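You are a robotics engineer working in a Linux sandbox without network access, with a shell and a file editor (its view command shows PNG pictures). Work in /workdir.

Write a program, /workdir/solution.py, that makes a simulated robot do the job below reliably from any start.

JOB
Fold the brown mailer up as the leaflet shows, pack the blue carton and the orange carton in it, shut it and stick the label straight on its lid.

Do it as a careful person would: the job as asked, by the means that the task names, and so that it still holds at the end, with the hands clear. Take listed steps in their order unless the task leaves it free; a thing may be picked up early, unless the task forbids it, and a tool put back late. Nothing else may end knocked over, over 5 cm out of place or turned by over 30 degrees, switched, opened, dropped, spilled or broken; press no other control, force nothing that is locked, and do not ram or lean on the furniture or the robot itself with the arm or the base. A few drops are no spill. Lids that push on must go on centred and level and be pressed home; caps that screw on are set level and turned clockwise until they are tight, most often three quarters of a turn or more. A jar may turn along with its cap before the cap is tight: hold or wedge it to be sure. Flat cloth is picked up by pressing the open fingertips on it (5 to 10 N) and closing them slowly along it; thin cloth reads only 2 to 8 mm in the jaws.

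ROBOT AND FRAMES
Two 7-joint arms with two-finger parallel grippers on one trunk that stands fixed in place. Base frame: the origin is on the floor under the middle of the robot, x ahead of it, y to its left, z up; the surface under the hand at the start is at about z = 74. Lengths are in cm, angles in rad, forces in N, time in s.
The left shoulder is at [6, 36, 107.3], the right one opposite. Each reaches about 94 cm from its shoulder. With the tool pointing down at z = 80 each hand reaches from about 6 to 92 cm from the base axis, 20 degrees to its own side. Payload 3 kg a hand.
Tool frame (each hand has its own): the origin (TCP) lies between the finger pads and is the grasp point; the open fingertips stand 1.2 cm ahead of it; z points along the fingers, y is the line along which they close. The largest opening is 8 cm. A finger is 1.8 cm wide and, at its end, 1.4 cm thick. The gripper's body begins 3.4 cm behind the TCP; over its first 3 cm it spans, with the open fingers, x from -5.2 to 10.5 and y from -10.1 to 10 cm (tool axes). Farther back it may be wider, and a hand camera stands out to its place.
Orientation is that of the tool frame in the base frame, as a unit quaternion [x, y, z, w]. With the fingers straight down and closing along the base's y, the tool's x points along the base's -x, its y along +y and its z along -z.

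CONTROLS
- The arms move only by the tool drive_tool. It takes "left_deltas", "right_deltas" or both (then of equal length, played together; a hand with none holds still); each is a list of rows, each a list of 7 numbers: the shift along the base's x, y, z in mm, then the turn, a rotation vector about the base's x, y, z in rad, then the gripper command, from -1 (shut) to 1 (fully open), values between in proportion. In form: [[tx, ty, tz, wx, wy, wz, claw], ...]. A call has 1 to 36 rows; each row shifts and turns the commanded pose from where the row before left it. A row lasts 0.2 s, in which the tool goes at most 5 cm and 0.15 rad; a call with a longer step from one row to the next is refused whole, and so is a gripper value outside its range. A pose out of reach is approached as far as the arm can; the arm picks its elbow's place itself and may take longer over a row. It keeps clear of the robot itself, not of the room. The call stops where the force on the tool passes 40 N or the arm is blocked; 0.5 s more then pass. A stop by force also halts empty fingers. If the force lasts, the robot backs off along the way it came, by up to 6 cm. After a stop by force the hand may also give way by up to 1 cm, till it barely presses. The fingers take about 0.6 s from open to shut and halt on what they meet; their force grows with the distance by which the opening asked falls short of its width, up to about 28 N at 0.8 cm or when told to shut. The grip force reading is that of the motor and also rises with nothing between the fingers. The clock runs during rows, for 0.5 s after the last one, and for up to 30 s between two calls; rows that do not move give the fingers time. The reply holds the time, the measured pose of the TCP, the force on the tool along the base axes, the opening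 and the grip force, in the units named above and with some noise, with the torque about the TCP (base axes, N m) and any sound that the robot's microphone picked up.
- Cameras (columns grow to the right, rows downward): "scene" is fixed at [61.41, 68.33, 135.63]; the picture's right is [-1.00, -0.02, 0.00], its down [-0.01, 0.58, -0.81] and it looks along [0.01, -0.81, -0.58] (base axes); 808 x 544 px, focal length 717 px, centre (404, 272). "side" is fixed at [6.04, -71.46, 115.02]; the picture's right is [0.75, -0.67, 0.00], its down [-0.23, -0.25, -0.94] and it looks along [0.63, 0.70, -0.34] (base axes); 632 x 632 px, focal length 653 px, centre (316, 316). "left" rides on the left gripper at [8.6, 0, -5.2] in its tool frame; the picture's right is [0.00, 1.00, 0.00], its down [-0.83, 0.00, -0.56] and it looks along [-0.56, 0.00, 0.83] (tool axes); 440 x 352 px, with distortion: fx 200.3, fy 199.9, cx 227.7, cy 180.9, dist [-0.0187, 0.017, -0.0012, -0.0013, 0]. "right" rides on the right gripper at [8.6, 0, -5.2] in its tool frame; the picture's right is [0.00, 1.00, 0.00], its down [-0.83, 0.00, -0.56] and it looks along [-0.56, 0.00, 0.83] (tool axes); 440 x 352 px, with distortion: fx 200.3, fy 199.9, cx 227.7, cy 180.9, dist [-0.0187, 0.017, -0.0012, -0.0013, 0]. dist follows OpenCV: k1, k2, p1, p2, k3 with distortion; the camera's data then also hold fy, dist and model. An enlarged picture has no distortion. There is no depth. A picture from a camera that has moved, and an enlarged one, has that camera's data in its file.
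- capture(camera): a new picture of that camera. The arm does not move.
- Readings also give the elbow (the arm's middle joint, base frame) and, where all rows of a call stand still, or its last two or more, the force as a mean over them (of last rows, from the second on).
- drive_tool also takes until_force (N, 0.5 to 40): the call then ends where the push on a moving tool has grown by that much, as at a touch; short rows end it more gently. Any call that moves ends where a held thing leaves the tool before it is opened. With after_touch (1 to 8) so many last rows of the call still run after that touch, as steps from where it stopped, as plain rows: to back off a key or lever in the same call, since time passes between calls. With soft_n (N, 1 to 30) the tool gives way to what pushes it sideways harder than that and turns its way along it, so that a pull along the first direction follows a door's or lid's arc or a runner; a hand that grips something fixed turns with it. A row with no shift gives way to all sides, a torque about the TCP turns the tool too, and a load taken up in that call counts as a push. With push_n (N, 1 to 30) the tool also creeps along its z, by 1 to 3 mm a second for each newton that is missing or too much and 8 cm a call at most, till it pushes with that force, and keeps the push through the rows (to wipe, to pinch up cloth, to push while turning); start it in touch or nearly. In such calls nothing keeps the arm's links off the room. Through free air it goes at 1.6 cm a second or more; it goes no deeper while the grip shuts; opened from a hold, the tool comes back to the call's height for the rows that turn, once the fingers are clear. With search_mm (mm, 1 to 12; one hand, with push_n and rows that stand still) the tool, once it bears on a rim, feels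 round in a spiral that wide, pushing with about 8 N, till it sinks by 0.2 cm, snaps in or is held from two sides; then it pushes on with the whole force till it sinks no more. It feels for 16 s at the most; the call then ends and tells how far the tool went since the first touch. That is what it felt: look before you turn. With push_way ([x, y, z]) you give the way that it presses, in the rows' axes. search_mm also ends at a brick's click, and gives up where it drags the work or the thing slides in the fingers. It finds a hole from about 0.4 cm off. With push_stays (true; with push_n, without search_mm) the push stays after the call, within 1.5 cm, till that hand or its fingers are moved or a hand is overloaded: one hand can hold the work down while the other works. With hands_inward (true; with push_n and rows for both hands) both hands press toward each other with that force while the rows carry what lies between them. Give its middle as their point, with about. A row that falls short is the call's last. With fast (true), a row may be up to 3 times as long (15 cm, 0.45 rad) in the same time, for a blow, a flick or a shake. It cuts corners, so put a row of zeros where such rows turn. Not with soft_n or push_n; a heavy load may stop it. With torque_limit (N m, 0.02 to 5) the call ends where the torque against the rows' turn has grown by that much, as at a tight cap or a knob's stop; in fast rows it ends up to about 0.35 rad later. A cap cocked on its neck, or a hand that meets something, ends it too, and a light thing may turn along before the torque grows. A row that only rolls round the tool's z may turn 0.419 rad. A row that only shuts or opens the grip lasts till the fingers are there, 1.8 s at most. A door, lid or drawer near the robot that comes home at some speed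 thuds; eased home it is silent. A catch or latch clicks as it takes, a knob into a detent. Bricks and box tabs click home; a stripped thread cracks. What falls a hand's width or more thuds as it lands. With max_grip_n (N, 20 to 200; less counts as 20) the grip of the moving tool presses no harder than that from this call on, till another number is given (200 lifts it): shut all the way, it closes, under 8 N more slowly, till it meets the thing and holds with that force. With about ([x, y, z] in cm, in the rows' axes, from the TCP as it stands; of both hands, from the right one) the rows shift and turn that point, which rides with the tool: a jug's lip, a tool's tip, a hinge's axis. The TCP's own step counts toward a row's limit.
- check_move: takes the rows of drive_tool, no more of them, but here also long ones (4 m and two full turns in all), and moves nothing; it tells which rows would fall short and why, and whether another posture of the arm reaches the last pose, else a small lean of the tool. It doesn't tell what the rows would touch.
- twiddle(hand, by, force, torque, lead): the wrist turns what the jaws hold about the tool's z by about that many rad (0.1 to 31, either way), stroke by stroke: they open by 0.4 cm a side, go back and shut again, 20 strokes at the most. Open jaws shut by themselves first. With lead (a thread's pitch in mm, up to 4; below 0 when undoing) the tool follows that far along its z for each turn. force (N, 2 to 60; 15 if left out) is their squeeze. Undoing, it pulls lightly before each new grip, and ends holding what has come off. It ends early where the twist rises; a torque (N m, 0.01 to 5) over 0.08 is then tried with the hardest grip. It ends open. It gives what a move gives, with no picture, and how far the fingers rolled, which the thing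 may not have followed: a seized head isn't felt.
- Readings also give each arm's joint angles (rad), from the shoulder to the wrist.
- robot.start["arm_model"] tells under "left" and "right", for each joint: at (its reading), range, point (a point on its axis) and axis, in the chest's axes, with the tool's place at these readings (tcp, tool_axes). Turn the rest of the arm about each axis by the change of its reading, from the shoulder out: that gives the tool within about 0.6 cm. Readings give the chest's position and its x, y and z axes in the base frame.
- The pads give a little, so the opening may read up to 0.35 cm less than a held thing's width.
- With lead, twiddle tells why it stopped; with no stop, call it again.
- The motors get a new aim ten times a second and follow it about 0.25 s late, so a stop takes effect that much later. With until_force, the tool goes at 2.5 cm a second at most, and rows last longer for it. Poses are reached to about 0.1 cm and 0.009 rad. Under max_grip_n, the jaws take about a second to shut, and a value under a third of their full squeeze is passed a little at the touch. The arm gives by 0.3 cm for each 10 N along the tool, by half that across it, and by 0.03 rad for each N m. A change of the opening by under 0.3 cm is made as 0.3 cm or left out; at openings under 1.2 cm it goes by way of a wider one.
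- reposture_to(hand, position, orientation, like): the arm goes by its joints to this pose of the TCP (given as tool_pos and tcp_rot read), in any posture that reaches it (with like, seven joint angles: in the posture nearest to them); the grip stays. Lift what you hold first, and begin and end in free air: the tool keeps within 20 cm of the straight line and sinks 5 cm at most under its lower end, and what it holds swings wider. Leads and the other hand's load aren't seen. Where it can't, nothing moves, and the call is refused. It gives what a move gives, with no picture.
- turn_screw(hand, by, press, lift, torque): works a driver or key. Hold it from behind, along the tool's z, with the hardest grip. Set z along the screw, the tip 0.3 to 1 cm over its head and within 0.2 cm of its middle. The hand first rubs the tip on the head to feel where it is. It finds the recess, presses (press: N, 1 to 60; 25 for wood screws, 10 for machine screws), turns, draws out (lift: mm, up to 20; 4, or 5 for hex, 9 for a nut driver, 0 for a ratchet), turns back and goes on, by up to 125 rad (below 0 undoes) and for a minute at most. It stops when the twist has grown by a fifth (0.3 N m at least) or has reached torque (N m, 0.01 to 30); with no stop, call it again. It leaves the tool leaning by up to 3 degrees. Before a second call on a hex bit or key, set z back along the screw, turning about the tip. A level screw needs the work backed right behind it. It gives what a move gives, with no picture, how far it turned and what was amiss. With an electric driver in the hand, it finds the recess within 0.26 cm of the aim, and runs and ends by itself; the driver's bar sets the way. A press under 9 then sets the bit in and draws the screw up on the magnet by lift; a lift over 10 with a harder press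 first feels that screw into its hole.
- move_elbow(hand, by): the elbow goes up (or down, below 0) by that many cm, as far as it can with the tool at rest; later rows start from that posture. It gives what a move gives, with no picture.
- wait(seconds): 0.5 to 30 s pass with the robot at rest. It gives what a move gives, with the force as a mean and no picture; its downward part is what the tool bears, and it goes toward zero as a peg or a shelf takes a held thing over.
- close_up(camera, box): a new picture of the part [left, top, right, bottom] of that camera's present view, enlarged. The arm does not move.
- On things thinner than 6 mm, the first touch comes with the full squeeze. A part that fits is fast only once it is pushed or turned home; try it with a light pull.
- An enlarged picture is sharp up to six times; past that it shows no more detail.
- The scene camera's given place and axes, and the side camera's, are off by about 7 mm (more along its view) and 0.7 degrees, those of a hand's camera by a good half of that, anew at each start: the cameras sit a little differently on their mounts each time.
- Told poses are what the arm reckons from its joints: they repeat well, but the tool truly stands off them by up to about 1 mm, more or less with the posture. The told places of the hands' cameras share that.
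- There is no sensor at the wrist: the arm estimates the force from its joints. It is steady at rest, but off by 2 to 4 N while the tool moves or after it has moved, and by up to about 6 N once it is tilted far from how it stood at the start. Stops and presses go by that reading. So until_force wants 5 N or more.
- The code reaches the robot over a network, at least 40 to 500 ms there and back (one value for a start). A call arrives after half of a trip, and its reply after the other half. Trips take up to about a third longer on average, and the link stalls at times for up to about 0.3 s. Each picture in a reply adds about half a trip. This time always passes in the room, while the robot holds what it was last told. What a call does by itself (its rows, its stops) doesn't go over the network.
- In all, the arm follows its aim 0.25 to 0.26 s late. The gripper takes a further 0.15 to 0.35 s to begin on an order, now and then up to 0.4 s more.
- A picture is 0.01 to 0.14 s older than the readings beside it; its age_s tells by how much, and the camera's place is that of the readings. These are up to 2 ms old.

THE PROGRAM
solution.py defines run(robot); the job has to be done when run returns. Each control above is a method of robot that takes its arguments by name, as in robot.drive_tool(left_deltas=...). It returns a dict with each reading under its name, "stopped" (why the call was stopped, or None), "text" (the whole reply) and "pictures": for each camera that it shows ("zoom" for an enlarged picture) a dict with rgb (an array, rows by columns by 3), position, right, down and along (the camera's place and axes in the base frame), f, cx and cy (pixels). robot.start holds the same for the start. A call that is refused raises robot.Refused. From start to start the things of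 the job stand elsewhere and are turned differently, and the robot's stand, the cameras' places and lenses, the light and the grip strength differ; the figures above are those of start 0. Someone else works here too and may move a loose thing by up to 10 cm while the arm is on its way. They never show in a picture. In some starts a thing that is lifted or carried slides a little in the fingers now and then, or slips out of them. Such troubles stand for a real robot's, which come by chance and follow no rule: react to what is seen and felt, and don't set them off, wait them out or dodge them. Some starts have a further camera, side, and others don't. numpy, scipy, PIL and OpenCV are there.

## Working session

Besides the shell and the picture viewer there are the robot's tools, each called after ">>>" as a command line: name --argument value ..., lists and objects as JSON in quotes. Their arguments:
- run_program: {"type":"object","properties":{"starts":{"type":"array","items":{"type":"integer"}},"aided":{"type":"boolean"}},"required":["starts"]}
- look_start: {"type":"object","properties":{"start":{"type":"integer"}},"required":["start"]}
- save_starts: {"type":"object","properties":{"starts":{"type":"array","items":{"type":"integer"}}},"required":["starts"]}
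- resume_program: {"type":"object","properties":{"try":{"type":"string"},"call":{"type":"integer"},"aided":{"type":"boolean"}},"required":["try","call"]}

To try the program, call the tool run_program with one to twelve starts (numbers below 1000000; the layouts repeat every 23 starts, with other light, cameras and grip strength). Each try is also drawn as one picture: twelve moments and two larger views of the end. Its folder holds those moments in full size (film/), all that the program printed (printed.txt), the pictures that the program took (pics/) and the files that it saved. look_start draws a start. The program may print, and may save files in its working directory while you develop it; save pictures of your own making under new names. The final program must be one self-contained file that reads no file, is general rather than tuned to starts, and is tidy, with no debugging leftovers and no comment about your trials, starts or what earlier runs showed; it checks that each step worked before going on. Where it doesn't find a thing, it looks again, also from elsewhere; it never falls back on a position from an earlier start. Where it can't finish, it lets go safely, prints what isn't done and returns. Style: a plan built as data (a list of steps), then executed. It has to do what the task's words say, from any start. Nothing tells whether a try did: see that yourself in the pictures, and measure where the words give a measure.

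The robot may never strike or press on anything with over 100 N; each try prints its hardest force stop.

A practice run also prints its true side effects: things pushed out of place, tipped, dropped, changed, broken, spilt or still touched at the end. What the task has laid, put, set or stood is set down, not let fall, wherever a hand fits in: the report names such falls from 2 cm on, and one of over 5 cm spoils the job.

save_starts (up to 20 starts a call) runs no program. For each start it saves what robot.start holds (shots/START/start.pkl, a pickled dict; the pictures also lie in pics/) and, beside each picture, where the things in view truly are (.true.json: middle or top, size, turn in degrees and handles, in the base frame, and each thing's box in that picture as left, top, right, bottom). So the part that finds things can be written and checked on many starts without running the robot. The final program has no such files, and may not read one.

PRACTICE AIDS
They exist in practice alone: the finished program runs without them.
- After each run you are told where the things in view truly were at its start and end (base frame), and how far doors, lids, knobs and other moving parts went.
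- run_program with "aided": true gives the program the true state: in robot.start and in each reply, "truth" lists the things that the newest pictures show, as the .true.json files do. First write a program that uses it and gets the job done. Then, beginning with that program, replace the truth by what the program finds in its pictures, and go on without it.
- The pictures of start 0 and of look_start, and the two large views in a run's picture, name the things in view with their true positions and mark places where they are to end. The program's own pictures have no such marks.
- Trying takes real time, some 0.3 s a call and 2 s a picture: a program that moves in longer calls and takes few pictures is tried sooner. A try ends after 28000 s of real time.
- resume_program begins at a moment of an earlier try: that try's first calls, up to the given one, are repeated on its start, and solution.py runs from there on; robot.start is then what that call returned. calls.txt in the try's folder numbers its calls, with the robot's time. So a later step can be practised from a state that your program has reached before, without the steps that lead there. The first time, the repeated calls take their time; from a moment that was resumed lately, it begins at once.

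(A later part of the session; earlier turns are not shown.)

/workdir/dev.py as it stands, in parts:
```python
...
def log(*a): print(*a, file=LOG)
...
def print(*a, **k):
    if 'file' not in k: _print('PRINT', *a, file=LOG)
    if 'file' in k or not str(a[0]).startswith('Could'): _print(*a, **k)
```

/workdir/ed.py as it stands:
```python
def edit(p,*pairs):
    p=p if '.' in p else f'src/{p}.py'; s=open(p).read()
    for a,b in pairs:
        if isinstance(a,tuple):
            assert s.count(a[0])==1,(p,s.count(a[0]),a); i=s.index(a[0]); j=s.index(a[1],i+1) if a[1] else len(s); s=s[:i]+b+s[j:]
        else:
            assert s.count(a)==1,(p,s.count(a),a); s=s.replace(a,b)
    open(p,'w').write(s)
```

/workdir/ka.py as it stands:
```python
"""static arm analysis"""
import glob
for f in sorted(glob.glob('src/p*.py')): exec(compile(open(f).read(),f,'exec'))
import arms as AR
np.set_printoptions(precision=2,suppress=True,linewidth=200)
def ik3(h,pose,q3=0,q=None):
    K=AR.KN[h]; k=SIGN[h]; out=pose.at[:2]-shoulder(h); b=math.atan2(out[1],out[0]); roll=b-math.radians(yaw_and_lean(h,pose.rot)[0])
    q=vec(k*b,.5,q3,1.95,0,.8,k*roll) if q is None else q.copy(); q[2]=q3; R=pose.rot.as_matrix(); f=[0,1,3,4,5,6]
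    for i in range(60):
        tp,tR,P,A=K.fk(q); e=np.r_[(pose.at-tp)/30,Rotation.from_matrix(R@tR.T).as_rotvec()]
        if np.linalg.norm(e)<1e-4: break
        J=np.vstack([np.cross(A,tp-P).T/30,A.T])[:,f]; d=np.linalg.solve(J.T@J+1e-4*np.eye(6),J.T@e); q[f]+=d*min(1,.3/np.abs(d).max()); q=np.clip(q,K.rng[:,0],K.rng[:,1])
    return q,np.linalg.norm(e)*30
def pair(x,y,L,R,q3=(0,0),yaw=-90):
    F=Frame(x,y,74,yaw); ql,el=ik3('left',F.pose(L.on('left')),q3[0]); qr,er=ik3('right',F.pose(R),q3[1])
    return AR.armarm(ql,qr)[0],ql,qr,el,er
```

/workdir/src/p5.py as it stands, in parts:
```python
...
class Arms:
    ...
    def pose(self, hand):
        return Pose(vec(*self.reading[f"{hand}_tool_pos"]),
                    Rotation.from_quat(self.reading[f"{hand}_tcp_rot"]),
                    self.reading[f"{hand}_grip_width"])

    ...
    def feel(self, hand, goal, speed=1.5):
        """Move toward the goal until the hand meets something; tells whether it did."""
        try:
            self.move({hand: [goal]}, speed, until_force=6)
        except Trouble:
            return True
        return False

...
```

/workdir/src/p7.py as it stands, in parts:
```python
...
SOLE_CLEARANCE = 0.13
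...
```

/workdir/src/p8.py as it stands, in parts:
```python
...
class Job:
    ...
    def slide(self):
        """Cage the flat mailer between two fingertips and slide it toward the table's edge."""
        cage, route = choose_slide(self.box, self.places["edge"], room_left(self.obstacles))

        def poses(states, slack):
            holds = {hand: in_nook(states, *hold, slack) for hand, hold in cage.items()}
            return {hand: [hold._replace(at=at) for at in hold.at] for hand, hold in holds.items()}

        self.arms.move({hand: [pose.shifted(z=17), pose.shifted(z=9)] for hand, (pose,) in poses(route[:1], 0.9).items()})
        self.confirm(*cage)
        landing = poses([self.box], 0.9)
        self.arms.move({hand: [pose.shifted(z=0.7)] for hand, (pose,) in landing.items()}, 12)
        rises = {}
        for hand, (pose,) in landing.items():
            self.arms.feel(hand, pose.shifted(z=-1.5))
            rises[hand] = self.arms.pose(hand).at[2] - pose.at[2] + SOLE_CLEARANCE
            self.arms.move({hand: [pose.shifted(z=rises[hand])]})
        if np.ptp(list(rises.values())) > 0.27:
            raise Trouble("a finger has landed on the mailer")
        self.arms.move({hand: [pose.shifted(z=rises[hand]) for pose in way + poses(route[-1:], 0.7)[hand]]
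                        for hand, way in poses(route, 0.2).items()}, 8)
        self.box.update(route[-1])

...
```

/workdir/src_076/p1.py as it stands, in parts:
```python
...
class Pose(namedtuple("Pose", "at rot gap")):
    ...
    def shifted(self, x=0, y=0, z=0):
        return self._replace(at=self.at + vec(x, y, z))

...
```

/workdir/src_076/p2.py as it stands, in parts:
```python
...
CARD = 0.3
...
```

```bash
cd /workdir && python3 - <<'E'
from ed import edit
edit('p8',('''            self.arms.feel(hand, pose.shifted(z=-1.5))
            rises[hand] = self.arms.pose(hand).at[2] - pose.at[2] + SOLE_CLEARANCE
''','''            self.arms.feel(hand, pose.shifted(z=-0.8))
            rises[hand] = max(self.arms.pose(hand).at[2] - pose.at[2], 0.04) + SOLE_CLEARANCE
'''),('if np.ptp(list(rises.values())) > 0.27:','if max(rises.values()) > 0.8 * CARD + SOLE_CLEARANCE:'))
E
python3 lg.py 077_start191 | sed -n '/== 10/,$p' | cut -c1-190 | head -70
```

```text
== 10 fold and lock the left side (call 118)
119 take_wall:1468 R[-2,0,1]w6.0 fw=79
122 take_wall:1468 R[0,0,0]w0.3 fw=88 l=0 M=(59.6,-8.0,0.2,-88)
123 nudge_lid:1490<fold_side:1474 L[4,17,14] R[-4,-7,0]w0.3 fw=89 bw=75 Lw=4 Ro=1 M=(59.9,-8.8,0.2,-92)
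124 nudge_lid:1491<fold_side:1474 L[5,2,0] bw=92 l=5 Lw=7 Ro=0 Rw=3 M=(59.3,-7.9,0.3,-86,t2)
125 nudge_lid:1492<fold_side:1474 L[2,0,1] fw=88 bw=83 l=1 Lw=2 Rw=6 M=(59.6,-8.0,0.2,-88)
126 hook_flap:1506<fold_side:1477 L[0,0,3]w4.5 bw=82 Lo=1
127 hook_flap:1507<fold_side:1477 L[2,1,2]w4.5 R[0,2,0]w0.3 fw=81 Ro=4 Rt=2 Ri=2 M=(59.6,-8.5,4.4,-88,t16)
128 hook_flap:1508<fold_side:1477 L[0,0,0]w4.5 Lo=3 Lt=1 Li=1
129 hook_flap:1510<fold_side:1477 L[0,1,1]w3.6 R[0,0,2]w0.3 fw=87 Lo=48 Lt=7 Li=6 Ro=1 Rt=1 M=(59.7,-8.0,0.3,-88,t1)
130 hook_flap:1512<fold_side:1477 L[1,0,5]w2.3 fw=88 Lfe=90 Lbe=90 Lo=90 Lt=68 Li=36 M=(59.7,-8.0,0.2,-88)
131 hook_flap:1513<fold_side:1477 L[1,2,1]w2.3 Lfe=87 Lbe=87 Lo=49 Lt=35 Li=17
132 fold_side:1480 L[0,2,2]w4.6 Lfe=88 Lo=81 Lt=50 Li=23 Lw=1 M=(59.6,-8.0,0.2,-88)
133 fold_side:1482 L[0,-1,4]w2.9 bw=83 Lfe=89 Lbe=89 Lo=88 Lt=85 Li=63
134 press_side:1535<lock_side:1518 L[0,-1,4]w2.3 Lo=89 Lt=88 Li=75 M=(59.6,-7.9,0.2,-88)
135 press_side:1536<lock_side:1518 L[-1,1,1]w0.9 Lfe=90 Lbe=90 Lo=90 Lt=76 Li=104 M=(59.6,-8.0,0.2,-88)
137 press_side:1539<lock_side:1518 L[-5,6,27]w0.9 bw=88 Lt=81 Li=100 M=(59.6,-8.0,0.2,-88,t1) HEARD click, click
138 press_side:1540<lock_side:1518 L[-2,2,15]w0.9 Li=99 M=(59.6,-8.1,0.2,-88,t1)
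139 lock_side:1528<fold_side:1485 L[0,0,1]w7.0 Lt=80 M=(59.6,-8.0,0.2,-88)
141 leave_wall:1531 R[0,1,1]w2.0 M=(59.6,-8.0,0.1,-88)
142 leave_wall:1531 R[1,0,-2]w2.0 Rw=7
143 go_home:1211 L[0,-1,1] R[-1,0,0] Ri=1
LOOK 325s err [0.01 0.01 0.26] bw=88 Lo=90 Lt=80(+10) Li=99(-9) Rfe=93(-9) Rbe=86(-8)
== 11 fold and lock the right side (call 145)
149 take_wall:1468 L[1,2,1]w0.3 M=(59.6,-8.1,0.2,-88)
150 nudge_lid:1490<fold_side:1472 R[0,0,1] M=(59.5,-8.1,0.2,-88)
151 nudge_lid:1491<fold_side:1472 R[-4,1,1] bw=83 l=-19 Lfe=89 Lbe=89 Rw=-11 M=(59.8,-7.9,0.2,-87)
152 nudge_lid:1492<fold_side:1472 R[0,2,0] bw=88 Lfe=90 Rw=-2 M=(59.5,-8.0,0.2,-88)
154 hook_flap:1507<fold_side:1477 L[2,-1,1]w0.3 R[0,1,0]w4.5 Lbe=90 Ro=0 M=(59.5,-7.7,2.3,-88,t14)
156 hook_flap:1510<fold_side:1477 L[3,3,2]w0.3 R[-1,-2,0]w3.5 fw=89 Ro=48 Rt=7 Ri=6 M=(59.7,-7.9,0.3,-87,t1)
157 hook_flap:1512<fold_side:1477 R[0,1,4]w2.3 fw=88 Rfe=92 Rbe=89 Ro=90 Rt=90 Ri=9 M=(59.6,-8.0,0.2,-88)
158 hook_flap:1513<fold_side:1477 R[1,0,-1]w2.3 Rt=48 Ri=1
159 fold_side:1480 R[0,-1,2]w4.6 Rbe=88 Ro=80 Rt=67 Ri=4
160 fold_side:1482 R[-1,1,4]w2.6 Rbe=90 Ro=90 Rt=99 Ri=48 M=(59.6,-8.0,0.1,-88)
161 press_side:1535<lock_side:1518 R[1,3,6]w2.3 Rfe=91 Ri=59 M=(59.6,-8.1,0.1,-88)
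162 press_side:1536<lock_side:1518 R[1,2,2]w1.0 Lbe=89 Rfe=90 Rt=73 Ri=107 M=(59.6,-8.1,0.2,-88) STOP 40N row9 r
165 let_go:1132 L[-1,-3,4]w1.8 Lfe=89 Rt=76 Ri=104 M=(59.8,-7.9,0.6,-89,t3)
166 let_go:1133 L[1,0,0]w1.8 fw=89 Lfe=90 Rt=80 Ri=100 M=(59.6,-7.8,1.3,-88,t7) HEARD click, click
167 let_go:1132 R[0,0,0]w2.4 Ri=99 M=(59.6,-7.7,0.1,-88)
168 let_go:1133 R[0,0,0]w2.4 l=-6
169 go_home:1211 L[-2,1,1] R[0,1,0] Lbe=90
LOOK 382s err [ 0.02 -0.05  0.1 ] l=-6 Lt=80(+10) Li=99(-9) Rfe=90(-9) Rbe=90(-10) Ro=90(-4) Rt=80(+9) Ri=99(-8) Rw=-2
172 take_wall:1468 L[2,2,2]w6.0 bw=89
175 take_wall:1468 L[1,2,1]w0.3 M=(59.6,-7.7,0.2,-88,t1)
176 fold_side:1484 R[-1,0,0]w4.0 M=(59.6,-7.8,0.2,-88,t1)
178 press_side:1536<lock_side:1518 R[-1,1,0]w0.9 Rt=81 M=(59.6,-7.7,0.2,-88,t1)
180 press_side:1539<lock_side:1518 R[-5,-3,28]w0.9 fw=88 Rt=86 Ri=94 M=(59.6,-7.7,0.2,-88)
181 press_side:1540<lock_side:1518 R[2,-1,11]w0.9 Rt=87
182 leave_wall:1520 L[1,1,1]w2.0 R[2,-1,10]w0.9 fw=89 M=(59.6,-7.7,0.1,-88)
184 lock_side:1522<fold_side:1485 L[2,1,1] R[0,-1,11]w0.9 M=(59.5,-7.7,0.1,-88)
185 lock_side:1523<fold_side:1485 L[7,3,3] R[-2,0,12]w0.9 bw=91 l=2 Lw=7 M=(59.2,-7.6,0.3,-86,t1)
186 press_side:1535<lock_side:1524 R[0,0,0]w2.3 l=-2 Lw=2 Ri=92 M=(58.7,-7.6,0.1,-83)
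187 press_side:1536<lock_side:1524 R[-3,-3,0]w0.9 l=4 Lw=9 Rt=89 M=(59.1,-7.8,0.5,-86,t2)
188 press_side:1538<lock_side:1524 R[-2,-2,0]w1.0 Lw=7 M=(59.0,-7.7,0.5,-86,t2)
189 press_side:1539<lock_side:1524 R[-10,-5,26]w1.0 l=3 Rt=90 Ri=91 M=(59.2,-7.7,0.4,-86,t2)
190 press_side:1540<lock_side:1524 R[-4,-3,13]w1.0 Lw=6 M=(59.1,-7.7,0.4,-85,t2)
191 lock_side:1525<fold_side:1485 L[3,0,1] R[-1,-2,12]w1.0 l=-1 Lw=2 M=(59.2,-7.7,0.1,-86)
192 lock_side:1528<fold_side:1485 R[0,0,0]w7.0 Rt=89 M=(59.4,-7.7,0.1,-87)
LOOK 433s err [ 0.05 -0.01 -0.69] bw=91 l=-1 Lt=80(+10) Li=99(-9) Rbe=90(-6) Ro=90(-10) Rt=89 Ri=91
200 take_wall:1468 L[-1,2,1]w0.3 Lw=1 M=(59.4,-7.7,0.3,-88,t1)
203 press_side:1536<lock_side:1518 R[-1,-1,2]w0.9 Ri=92
205 press_side:1539<lock_side:1518 R[-6,-4,29]w0.9 fw=88 Rt=91 Ri=89 M=(59.4,-7.6,0.2,-88)
206 press_side:1540<lock_side:1518 R[2,-1,12]w0.9 M=(59.4,-7.6,0.1,-88)
207 leave_wall:1520 L[2,1,2]w2.0 R[3,-1,13]w0.9 fw=89 bw=90
209 lock_side:1522<fold_side:1485 L[2,2,4] R[-1,0,15]w0.9 M=(59.4,-7.6,0.2,-88)
210 lock_side:1523<fold_side:1485 L[7,3,2] R[-2,1,14]w0.9 l=2 Lw=8 M=(59.0,-7.5,0.3,-85,t1)
211 press_side:1535<lock_side:1524 R[0,0,-1]w2.3 l=0 Lw=1 Rt=90 M=(58.6,-7.7,0.1,-83)
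212 press_side:1536<lock_side:1524 R[-2,-2,2]w0.9 bw=91 l=5 Lw=9 Rt=92 M=(58.9,-7.8,0.5,-86,t2)
213 press_side:1538<lock_side:1524 R[-3,-2,2]w1.0 Lw=8
214 press_side:1539<lock_side:1524 R[-10,-4,27]w1.0 l=4 Lw=9 M=(59.0,-7.8,0.5,-86,t2)
```

```bash
cd /workdir && python3 lg.py 077_start195 | sed -n '/== 4/,$p' | cut -c1-170 | head -110
```

```text
== 4 fold the front wall up (call 67)
71 land:1143<hold_down:1138 R[0,1,1] M=(51.3,-7.9,0.1,-92) touch
74 fold_front:1393 L[-1,1,2] fw=132 Lfe=-1 Rfe=-1 M=(51.6,-7.8,0.1,-93) STOP 40N row15 r
78 let_go:1133 L[0,2,-2] fw=72 M=(52.6,-7.8,0.2,-93)
79 let_go:1132 R[0,0,0] M=(52.6,-7.8,0.1,-93)
80 let_go:1133 R[1,1,0] M=(52.6,-7.8,0.2,-93)
LOOK 116s err [-0.04 -0.13 -0.41] fw=72
== 5 raise the back wall (call 83)
88 raise_back:1403 L[0,0,1]w0.3 R[0,4,3] fw=66 Lo=2 Lt=3 Li=3 M=(52.6,-7.1,5.5,-93,t18)
90 raise_back:1408 L[0,4,1]w0.3 fw=73 Lo=1 Lt=1 Rw=2 M=(52.4,-7.8,1.6,-93,t14)
91 raise_back:1409 L[-1,3,0]w3.0 fw=72 M=(52.4,-7.7,1.6,-93,t14)
92 raise_back:1410 L[-2,0,0] fw=71 M=(52.3,-7.6,1.6,-93,t14)
94 raise_back:1412 L[-2,2,3] bw=7 l=4 Rw=9 M=(52.4,-7.6,0.9,-92,t8) touch
95 raise_back:1413 L[0,3,16] bw=15 l=7 Rw=25 M=(52.5,-7.6,0.1,-92)
96 raise_back:1414 L[0,3,16] R[0,1,7] bw=83 l=8 Rw=19
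97 raise_back:1415 L[0,4,16] R[-2,4,5] bw=40 l=1 Rw=10
99 go_home:1211 L[0,-1,1] R[1,2,2] Li=1
LOOK 161s err [-0.03 -0.04 -0.38] bw=40 Rw=10
== 6 fold the back wall up (call 101)
105 land:1143<hold_down:1138 L[-1,0,2] Lo=0 Lt=0 Li=0 M=(52.5,-7.6,0.2,-92) touch
107 fold_back:1426 L[-3,-1,20] R[-1,-1,14] bw=142 l=10 Lbe=-10 Li=1 Rbe=-10 M=(52.5,-7.6,0.1,-92)
108 fold_back:1426 L[-4,-1,20] R[-1,0,10] bw=143 l=8 Lbe=-16 Rbe=-16
109 fold_back:1427 L[-3,0,20] R[-1,5,4] bw=83 Lbe=-4 Rbe=-4 M=(52.5,-7.6,0.2,-92)
110 fold_back:1428 L[0,-2,0] Li=0 M=(52.5,-7.5,0.2,-92)
LOOK 203s err [ 0.   -0.17 -0.54] bw=83 Lbe=-4 Rbe=-4
== 7 draw the mailer to the bench (call 114)
115 take_wall:1433 R[1,2,0]w6.0 l=1
119 carry:1434 R[3,2,1]w0.3 fw=70 M=(52.5,-7.6,0.3,-93,t2)
120 carry:1436 R[1,3,1]w0.3 fw=72 bw=82 M=(58.5,-7.9,0.2,-90)
121 leave_wall:1437 R[1,3,1]w2.0 M=(58.5,-7.9,0.1,-90)
LOOK 222s err [-0.02 -0.08 -0.1 ]
== 8 fold the right ears in (call 126)
130 land:1143<hold_down:1138 L[0,0,2] M=(58.5,-7.9,0.2,-90) touch
132 fold_ears:1447 L[-4,0,15] R[0,1,4] bw=73
133 fold_ears:1448 L[-4,1,16] R[3,0,3] bw=75 Rbe=147 M=(58.5,-7.9,0.1,-90)
135 fold_ears:1450 L[-4,1,16] R[0,2,2] Rbe=85 M=(58.5,-7.9,0.2,-90)
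137 fold_ears:1453 L[-4,0,15] R[1,1,1] fw=73 Rfe=144 M=(58.6,-7.9,0.2,-90)
139 fold_ears:1454 L[-4,-1,18] R[1,2,2] Rfe=84
LOOK 265s err [ 0.09 -0.12  0.36] Rfe=84 Rbe=85
== 9 fold the left ears in (call 143)
147 land:1143<hold_down:1138 R[-1,2,3] M=(58.6,-7.9,0.1,-90) touch
148 land:1144<hold_down:1138 R[-5,2,15] M=(58.6,-7.9,0.2,-90)
149 fold_ears:1447 L[0,1,1] R[-5,2,15] bw=74 Ro=1 M=(58.6,-7.9,0.3,-90,t1)
150 fold_ears:1448 L[-1,0,0] R[-5,2,15] fw=68 Lbe=150 Ro=0 M=(58.6,-7.9,0.2,-90)
152 fold_ears:1450 L[0,0,-1] R[-6,2,18] Lbe=88
154 fold_ears:1453 L[0,1,1] R[-5,2,15] fw=73 Lfe=144 M=(58.8,-7.9,0.2,-90)
156 fold_ears:1454 L[0,0,0] R[-6,2,18] Lfe=84
LOOK 310s err [ 0.08 -0.05 -0.18] Lfe=84 Lbe=88
== 10 fold and lock the left side (call 161)
162 take_wall:1468 R[1,2,2]w6.0 fw=68
164 take_wall:1468 R[-1,2,2]w2.0 fw=70 M=(59.4,-7.9,0.2,-89)
165 take_wall:1468 R[0,2,3]w0.3 fw=88 l=0 Lbe=87 M=(58.9,-8.1,0.2,-90)
166 nudge_lid:1490<fold_side:1474 L[-1,-2,2] bw=78 l=1 Lw=2
167 nudge_lid:1491<fold_side:1474 L[4,1,1] bw=92 l=6 Lw=8 Rw=3 M=(58.6,-8.0,0.3,-89,t1)
168 nudge_lid:1492<fold_side:1474 L[0,-2,0] bw=83 l=1 Lw=2 Rw=7 M=(58.9,-8.1,0.2,-90)
169 hook_flap:1506<fold_side:1477 L[-1,-2,3]w4.5 bw=81
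170 hook_flap:1507<fold_side:1477 L[0,-1,2]w4.5 R[-1,3,3]w0.3 fw=78 Ro=6 Rt=3 Ri=2 M=(58.8,-8.5,4.0,-90,t17)
171 hook_flap:1508<fold_side:1477 L[0,-1,2]w4.5 Lo=4 Lt=2 Li=1 Ri=3 M=(58.9,-8.5,4.0,-90,t17)
172 hook_flap:1510<fold_side:1477 L[0,1,1]w3.6 R[-1,1,3]w0.3 fw=88 Lo=47 Lt=7 Li=6 Ro=1 Rt=1 M=(59.0,-8.1,0.2,-90)
173 hook_flap:1512<fold_side:1477 L[-1,0,5]w2.3 bw=80 Lfe=90 Lbe=93 Lo=90 Lt=65 Li=39 M=(58.9,-8.1,0.1,-90)
174 hook_flap:1513<fold_side:1477 L[-1,0,1]w2.3 Lfe=84 Lbe=88 Lo=48 Lt=33 Li=19 Lw=1 M=(58.9,-8.1,0.2,-90)
175 fold_side:1480 L[-1,0,2]w4.6 Lfe=88 Lo=80 Lt=47 Li=26
176 fold_side:1482 L[-1,-1,2]w2.9 Lfe=89 Lbe=89 Lo=88 Lt=72 Li=77 M=(58.9,-8.1,0.1,-90)
177 press_side:1535<lock_side:1518 L[-2,-2,1]w2.3 Lo=89 Lt=70 Li=94 M=(58.9,-8.0,0.2,-90)
178 press_side:1536<lock_side:1518 L[-1,-4,0]w0.9 bw=82 Lfe=90 Lbe=90 Lo=90 Lt=65 Li=115 M=(58.9,-7.9,0.2,-90)
179 press_side:1538<lock_side:1518 L[0,-3,2]w0.9 M=(58.9,-8.0,0.1,-90)
180 press_side:1539<lock_side:1518 L[-6,3,28]w0.9 Lt=73 Li=107
181 press_side:1540<lock_side:1518 L[-1,-2,12]w0.9 bw=83 M=(58.8,-8.0,0.1,-90)
182 leave_wall:1520 L[1,-2,10]w0.9 R[0,1,2]w2.0 fw=87 M=(58.8,-8.0,0.2,-90)
183 leave_wall:1520 L[-2,-1,12]w0.9 R[1,2,2]w2.0 Lt=74
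184 lock_side:1522<fold_side:1485 L[-1,-1,11]w0.9 R[-1,2,3] Li=106
185 lock_side:1523<fold_side:1485 L[-2,-2,11]w0.9 R[6,1,2] fw=85 bw=90 l=4 Lt=75 Lw=0 Rw=16 M=(58.4,-8.1,0.3,-92,t1)
186 press_side:1535<lock_side:1524 L[0,1,0]w2.4 fw=83 l=2 Li=104 Rw=10 M=(58.1,-8.0,0.1,-94)
187 press_side:1536<lock_side:1524 L[-3,3,0]w0.9 bw=91 l=3 Lt=72 Li=108 Rw=18 M=(58.7,-7.9,0.8,-91,t4)
189 press_side:1539<lock_side:1524 L[-8,8,27]w1.0 l=4 Lt=74 Li=106 Rw=19 M=(58.8,-8.0,0.8,-92,t4)
190 press_side:1540<lock_side:1524 L[-3,3,12]w1.0 Rw=18
191 lock_side:1525<fold_side:1485 L[-1,0,12]w0.9 R[-1,1,1] l=1 Lt=72 Li=108 Ri=1 Rw=10 M=(58.9,-8.0,0.3,-91,t1)
192 lock_side:1528<fold_side:1485 L[0,0,0]w7.0 fw=82 Li=107 M=(59.0,-8.0,0.1,-91)
LOOK 389s err [ 0.09 -0.02 -0.22] fw=82 bw=91 Lfe=90(-12) Lbe=90(-9) Lo=90 Lt=72(+18) Li=107(-17)
197 take_wall:1468 R[0,1,1]w6.0 Ro=0
200 take_wall:1468 R[-1,2,2]w0.3 fw=88 bw=84 Lfe=85 Li=64 M=(59.0,-8.1,0.2,-91)
201 fold_side:1484 L[-1,2,4]w4.0 Lfe=84 Lbe=83 Lo=46 Lt=49 Li=71 STOP 40N row15 l
204 let_go:1132 L[0,0,1]w5.5 Lo=44 Lt=45 Li=69 M=(59.1,-8.1,0.2,-91)
205 let_go:1133 L[-1,-1,0]w5.5 l=0 Lt=43 Li=64
206 let_go:1132 R[0,2,2]w1.8 fw=79
207 let_go:1133 R[1,3,2]w1.8 fw=72 M=(59.3,-8.3,0.1,-90)
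LOOK 412s err [-0.02 -0.1   0.49] fw=72 Lfe=84 Lbe=83 Lo=44 Lt=43(+10) Li=64(-12)
211 take_wall:1468 R[1,2,2]w6.0 bw=79
213 take_wall:1468 R[-1,1,3]w2.0 fw=73 M=(59.6,-8.3,0.2,-88)
214 take_wall:1468 R[-1,2,4]w0.3 fw=87 bw=78 M=(59.4,-8.5,0.2,-90)
215 nudge_lid:1490<fold_side:1474 L[1,0,1] bw=80 l=1 Lw=1
216 nudge_lid:1491<fold_side:1474 L[6,2,2] fw=89 l=9 Lbe=88 Lt=42 Li=65 Lw=5 M=(59.1,-8.4,0.3,-88,t2)
217 nudge_lid:1492<fold_side:1474 L[1,-1,0] fw=87 bw=83 l=1 Lw=2 Rw=7 M=(59.4,-8.5,0.2,-90)
218 fold_side:1480 L[-1,-1,1]w4.6 Li=64
219 fold_side:1482 L[-2,2,4]w3.9 bw=82 Lbe=96 Lo=50 Lt=56 M=(59.4,-8.6,0.2,-90) STOP 40N row11 l
222 let_go:1132 L[-1,0,-1]w5.4 Lbe=88 Lo=44 Lt=52 Li=67
223 let_go:1133 L[0,0,1]w5.4 Lt=43 Li=64
224 let_go:1132 R[0,2,1]w1.8 fw=78 M=(59.5,-8.6,0.1,-90)
225 let_go:1133 R[1,3,3]w1.8 fw=72 M=(59.7,-8.8,0.1,-88)
LOOK 449s err [-0.04 -0.   -0.22] Lbe=88(-6) Lt=43(+10) Li=64(-11) Rbe=85(-7) Rw=7
GAVE UP fold and lock the left side every try has failed
PRINT GAVE UP fold and lock the left side every try has failed
```

```bash
cd /workdir && cat > t49.py <<'E'
import glob,re,sys
for d in sorted(sum([glob.glob(f'runs/{r}_*') for r in sys.argv[1:]],[])):
    st={}; step=''; out={}
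    for l in open(d+'/log.txt'):
        if l.startswith('=='): step=l.split()[1]
        if re.match(r'\d+ ',l):
            st.update({k:v for k,v in re.findall(r' (\w+)=(-?\d+)(?=\s)',l)})
            if step in ('10','11'):
                s='L' if step=='10' else 'R'; w=l.split()[2].split(':')[0]
                tag='c'*l.count('click')+('!' if 'STOP' in l else '')
                if w=='press_side' or tag: out.setdefault(step,[]).append(f"{st.get('fw')}/{st.get('bw')}/{st.get(s+'t')}{tag}")
        if l.startswith('LOOK') and step in('4','6','9'): out.setdefault('w',[]).append(f"{st.get('fw')}/{st.get('bw')}")
    if out.get('10'): print(d[5:8],d[14:],'walls',*out['w'],'| L',*out['10'][:10],'| R',*out.get('11',[])[1:5])
E
python3 t49.py 074 075 076 077
```

```text
074 115 walls 87/None 86/132 86/78 | L 88/86/99 88/88/81cc 88/88/81 88/88/89 88/88/90 | R 88/88/81cc 88/88/81 88/88/90 88/88/90
074 121 walls 86/None 85/129 85/77 | L 88/86/98 88/86/79 88/86/79 88/87/80cc 88/88/80 | R 88/88/82cc 88/88/82 88/88/87 89/88/88
074 132 walls 86/None 86/130 85/77 | L 88/86/98 88/87/82cc 88/88/82 88/88/90 88/88/90 | R 88/88/82cc 88/88/82 88/88/89 88/88/89
074 133 walls 77/None 76/132 77/77 | L 88/86/99 88/88/82cc 88/88/82 88/88/90 88/88/90 | R 88/88/89 88/88/81cc 88/88/81 88/88/86
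075 138 walls 86/None 85/133 86/77 | L 88/86/98 88/87/81cc 88/88/81 88/88/88 88/88/88 | R 88/88/81cc 88/88/81 89/88/90 88/88/90
075 143 walls 88/None 88/133 90/78 | L 88/86/98 88/88/81cc 88/88/81 88/88/90 88/88/90 | R 88/88/81cc 88/88/81 88/88/91 88/88/91
075 144 walls 86/None 86/131 86/77 | L 88/86/98 88/86/81cc 88/88/81 88/88/84 88/88/84 | R 88/88/84cc 88/88/84 88/88/90 88/88/90
075 147 walls 72/None 87/None 86/137 88/80 | L 88/86/98 88/87/82cc 88/88/82 88/88/89 88/88/89 | R 88/88/83cc 88/88/83 88/88/90 88/88/90
075 151 walls 86/None 85/142 87/78 | L 88/86/98 88/87/81cc 88/87/81 88/88/84 88/88/84 | R 88/88/90 89/88/80cc 89/88/80 89/88/87
076 162 walls 86/None 86/144 85/75 | L 88/84/93 88/85/80cc 88/88/81 88/88/84 88/88/84 | R 88/88/83cc 88/88/83 88/88/89 88/88/89
076 164 walls 86/None 86/143 84/74 | L 88/82/78 87/82/69 87/82/68 88/88/85cc 88/88/86 | R 88/88/99 88/88/81cc 88/88/81 88/88/90
076 166 walls 86/None 78/83 86/74 | L 88/76/0! 88/83/83 88/83/75 88/83/75 88/83/77 88/83/78 88/90/83cc 88/91/84 88/91/84 88/91/85 | R 88/88/80cc 88/88/81 88/89/89 88/89/89
076 169 walls 86/None 86/144 80/74 | L 88/84/88 88/84/76 88/84/76 87/84/78 88/84/78 87/91/77 87/91/80cc 87/91/80 87/91/80 87/91/80 | R 88/88/80 88/88/80 88/88/89cc 88/88/89
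076 173 walls 86/None 85/144 84/75 | L 88/83/83 88/83/77 88/83/77 88/83/80 88/87/80cc | R 89/88/82cc 89/88/82 89/88/88 89/88/89
076 178 walls 87/None 86/142 84/74 | L 88/82/76 88/82/73 88/82/73 88/88/81cc 88/88/81 | R 88/88/83cc 88/88/83 88/88/88 88/88/88
076 179 walls 89/None 88/142 87/74 | L 88/82/79 88/82/72 88/82/72 88/83/80 88/87/80cc | R 88/88/99 88/88/82cc 88/88/82 88/88/89
076 181 walls 86/None 86/143 88/74 | L 88/82/80 88/82/69 88/82/69 88/88/87cc 88/88/87 | R 88/88/81cc 88/88/81 88/88/90 88/88/90
077 186 walls 86/None 85/144 84/75 | L 88/83/84 88/83/77 88/83/77 88/88/87cc 88/88/88 | R 88/88/81cc 88/88/81 88/88/90 88/88/90
077 188 walls 12/0 87/0 86/83 86/74 | L 88/83/86 88/83/75 88/83/75 88/88/88cc 88/88/89 | R 88/88/82cc 89/88/82 88/88/90 88/88/90
077 190 walls 86/None 86/143 85/74 | L 87/82/79 87/82/71 88/82/71 88/88/82cc 88/88/82 | R 88/88/81cc 88/88/81 88/88/90 88/88/90
077 191 walls 86/None 85/144 84/74 | L 88/83/88 88/83/76 88/83/76 88/88/81cc 88/88/81 | R 88/88/73! 89/88/80cc 89/89/80 89/89/81
077 195 walls 72/None 71/83 73/74 | L 88/80/70 88/82/65 88/82/65 88/82/73 88/83/73 83/90/75 83/91/72 83/91/72 83/91/74 83/91/74 | R
```

```bash
cd /workdir; sed -n '/def fold_back/,/def carry/p' runs/075_start153/solution.py; python3 lg.py 075_start143 | sed -n '/== 6/,/== 11/p' | grep "bw=\|==" | cut -c1-150
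```

```text
== 6 fold the back wall up (call 175)
183 crease_back:1267 L[0,-1,1] bw=132 l=4 Lw=0 Rw=9 M=(51.0,-23.8,0.1,-94)
185 crease_back:1269 L[-3,4,26] bw=152 l=1 Lbe=-42 Rbe=-42 Rw=6
186 crease_back:1270 L[1,1,3] bw=133 l=0 Lbe=-18 Rbe=-18 Rw=7 M=(50.7,-23.8,0.1,-94)
== 7 draw the mailer to the bench (call 196)
197 take_wall:1280 R[-1,-4,-2]w6.0 bw=74
202 carry:1283 R[1,-1,3]w0.3 fw=88 bw=75 M=(58.6,-24.1,0.2,-90)
LOOK 304s err [-0.1  0.1  0. ] bw=75
== 8 fold the right ears in (call 209)
215 fold_ears:1294 L[-5,2,15] R[-2,-2,1] bw=74 Rbe=-16
216 fold_ears:1295 L[-5,2,15] R[-3,-3,0] bw=78 Rbe=150
== 9 fold the left ears in (call 227)
233 fold_ears:1294 L[-1,0,1] R[-3,1,16] bw=77
234 fold_ears:1295 L[1,0,0] R[-4,0,16] fw=83 bw=78 Lbe=150
== 10 fold and lock the left side (call 245)
251 nudge_lid:1338<fold_side:1321 L[4,2,1] fw=89 bw=92 l=5 Lw=7 Rw=2 M=(58.5,-24.1,0.3,-89,t1)
252 nudge_lid:1339<fold_side:1321 L[-1,0,1] fw=88 bw=88 l=1 Lw=1 Rw=4 M=(58.6,-24.1,0.2,-90)
253 hook_flap:1354<fold_side:1323 L[0,0,1]w4.6 bw=86
257 hook_flap:1360<fold_side:1323 L[0,1,4]w2.1 bw=85 Lfe=89 Lbe=89 Lo=90 Lt=87 Li=10 M=(58.7,-24.1,0.2,-90)
260 fold_side:1329 L[-1,-2,3]w2.9 fw=88 bw=86 Lfe=89 Lbe=90 Lo=89 Lt=98 Li=49
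262 press_side:1384<lock_side:1366 L[0,-2,5]w0.9 bw=88 Lfe=90 Lo=90 Lt=81 Li=100 M=(58.6,-24.0,0.2,-90) HEARD click, click
LOOK 451s err [0. 0. 0.] bw=88 Lfe=89 Lo=89 Lt=90 Li=89
== 11 fold and lock the right side (call 274)
```

```bash
cd /workdir && python3 lg.py 077_start190 | sed -n '/== 6/,/== 11/p' | grep "bw=\|==" | cut -c1-150; python3 lg.py 077_start188 | sed -n '/== 4/,/== 5/p' | cut -c1-150
```

```text
== 6 fold the back wall up (call 88)
94 fold_back:1426 L[-3,-2,19] R[-2,1,11] bw=141 l=10 Lbe=-9 Rbe=-9 M=(55.4,-7.3,0.1,-90)
95 fold_back:1426 L[-3,-2,20] R[-2,1,7] bw=143 l=8 Lbe=-14 Rbe=-14
== 7 draw the mailer to the bench (call 101)
102 take_wall:1433 R[0,1,0]w6.0 bw=83 l=1
105 take_wall:1433 R[0,1,0]w0.3 bw=82 M=(55.4,-7.3,0.1,-90)
108 leave_wall:1437 R[0,1,0]w2.0 bw=81 M=(58.4,-8.1,0.1,-90)
LOOK 211s err [0.03 0.2  0.05] bw=81
== 8 fold the right ears in (call 112)
118 fold_ears:1447 L[-3,2,15] R[0,1,0] bw=73 Lo=1 Rw=9 M=(58.4,-8.1,0.3,-90,t1)
119 fold_ears:1448 L[-2,2,15] R[0,1,1] bw=74 Lo=0 Rbe=147 M=(58.3,-8.1,0.1,-90)
== 9 fold the left ears in (call 129)
== 10 fold and lock the left side (call 147)
152 nudge_lid:1490<fold_side:1474 L[3,0,2] bw=78 l=1 Lw=2
153 nudge_lid:1491<fold_side:1474 L[7,2,2] fw=89 bw=92 l=5 Lw=8 Rw=3 M=(59.3,-8.0,0.3,-86,t2)
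154 nudge_lid:1492<fold_side:1474 L[3,0,2] fw=88 bw=82 l=1 Lw=2 Rw=6 M=(59.5,-8.1,0.2,-87)
155 hook_flap:1506<fold_side:1477 L[2,-1,0]w4.5 bw=81
156 hook_flap:1507<fold_side:1477 L[3,-1,1]w4.5 R[0,1,1]w0.3 fw=81 bw=80 Ro=4 Rt=2 M=(59.5,-8.5,4.5,-88,t15)
159 hook_flap:1512<fold_side:1477 L[1,0,3]w2.3 fw=88 bw=81 Lfe=90 Lbe=90 Lo=90 Lt=63 Li=38 M=(59.6,-8.1,0.2,-87)
162 fold_side:1482 L[0,0,2]w2.8 fw=88 bw=82 Lfe=89 Lbe=89 Lo=88 Lt=80 Li=69
166 press_side:1539<lock_side:1518 L[-7,3,28]w0.9 bw=88 Lt=82 Li=99 M=(59.5,-8.1,0.2,-88,t1) HEARD click, click
LOOK 363s err [ 0.11  0.12 -0.62] bw=88 Lfe=90 Lbe=90 Lo=90 Lt=80(+10) Li=99(-9) Rbe=86(-8) Rw=6
== 11 fold and lock the right side (call 174)
== 4 fold the front wall up (call 56)
61 land:1144<hold_down:1138 R[-7,-4,20] M=(45.8,-8.0,0.1,-93)
63 fold_front:1393 L[-1,0,-3] fw=21 bw=2 Ro=1 M=(46.2,-8.0,0.4,-94,t2) STOP 40N row6 r
67 let_go:1133 L[0,1,-2] fw=12 bw=0 M=(46.2,-8.0,0.1,-94)
69 let_go:1133 R[1,1,0] M=(46.2,-8.0,0.2,-94)
LOOK 116s err [-0.04 -0.03 -0.26] fw=12
77 land:1143<hold_down:1138 R[1,0,3] M=(46.2,-8.0,0.1,-94) touch
80 fold_front:1393 L[-6,1,0] R[-1,-1,20] fw=136 Lfe=-3 Rfe=-3 Ro=0 M=(46.4,-7.9,0.1,-95)
81 fold_front:1394 L[4,1,22] R[-1,-1,20] fw=149 Lfe=-36 Rfe=-36
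82 fold_front:1395 L[1,-2,0] R[-1,-1,20] fw=140 Lfe=-16 Rfe=-16
83 fold_front:1396 L[2,-1,-1] R[-2,-2,22] fw=87
84 fold_front:1397 R[0,1,-1] M=(46.4,-7.9,0.2,-95)
LOOK 155s err [-0.03 -0.03 -0.05] fw=87 Lfe=-16 Rfe=-16
== 5 raise the back wall (call 88)
```

```bash
cd /workdir; sed -n '/def crease_back/,/def carry/p' runs/075_start153/solution.py; sed -n '/^def over_back_wall/,/^def on_ear/p' runs/075_start153/solution.py; cat gx.py | head -40 | cut -c1-220
```

```text
    def crease_back(self):
        """Bend the back wall over by the lid, then press on the wall itself to set its crease."""
        first = max(self.box["back"] + self.box.get("lid", 0) / 2 - 12, 28)
        start = behind_wing(first)
        self.move("left", [ON_FLAP.shifted(z=10), ON_FLAP.shifted(z=5)],
                  [Pose(vec(26, 12, 18), stance(), 8), start.shifted(9, 0, 2)])
        self.hold_down("left", ON_FLAP)
        self.box["back"] = 86
        self.move("right", [start.shifted(x=5), *map(behind_wing, steps(first, 139, 9))], speed=10)
        self.arms.ease_off("left")
        press = over_back_wall(136)
        self.move("left", [ON_FLAP.shifted(z=9), press.shifted(8, 2, 8), press.shifted(0, 1, 4), press.shifted(z=1)])
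        self.arms.feel("left", Frame(**self.box).pose(press.shifted(z=-1.5).on("left")))
        self.arms.press("left", 25, 7, Frame(**self.box).turn.apply([0, -0.3, -0.95]))
        self.move("left", [self.here("left").shifted(0, 0.9, 1.7), over_back_wall(122)], speed=6)
        self.arms.settle("left")
        self.move("left", [press.shifted(8, 2, 8), ON_FLAP.shifted(z=9), ON_FLAP.shifted(z=2)])
        self.land("left", ON_FLAP, 12)
        self.move("right", [*map(behind_wing, steps(139, 74, 9)), behind_wing(72).shifted(9, 0, 2)], speed=12)
        self.arms.ease_off("left")

    def carry(self, place):
def over_back_wall(fold):
    return touching(*on_wall(1, fold, 4, 4.3), stance(90, back=18))


def on_ear(end, fold, wall):
from dry import *
import ka
def gaps(state,R=None,L=None,lim=9,skip=('tip',)):
    ang={SHORT[k]:v for k,v in state.items()}; B=geom.box(ang)+[geom.bx('table',(-45,45),(-45,50),(0,3))]; out=[]
    Hs=[geom.hand(t,*q) for t,q in(('L',L and L.on('left')),('R',R)) if q is not None]
    for H in Hs:
        for a in H:
            if not any(k in a.name for k in skip): out+=[(round(float(geom.dist(a,b)),2),a.name,b.name) for b in B]
    if len(Hs)==2: out+=[(round(float(geom.dist(a,b)),2),a.name,b.name) for a in Hs[0] for b in Hs[1]]
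    return sorted(out)
```

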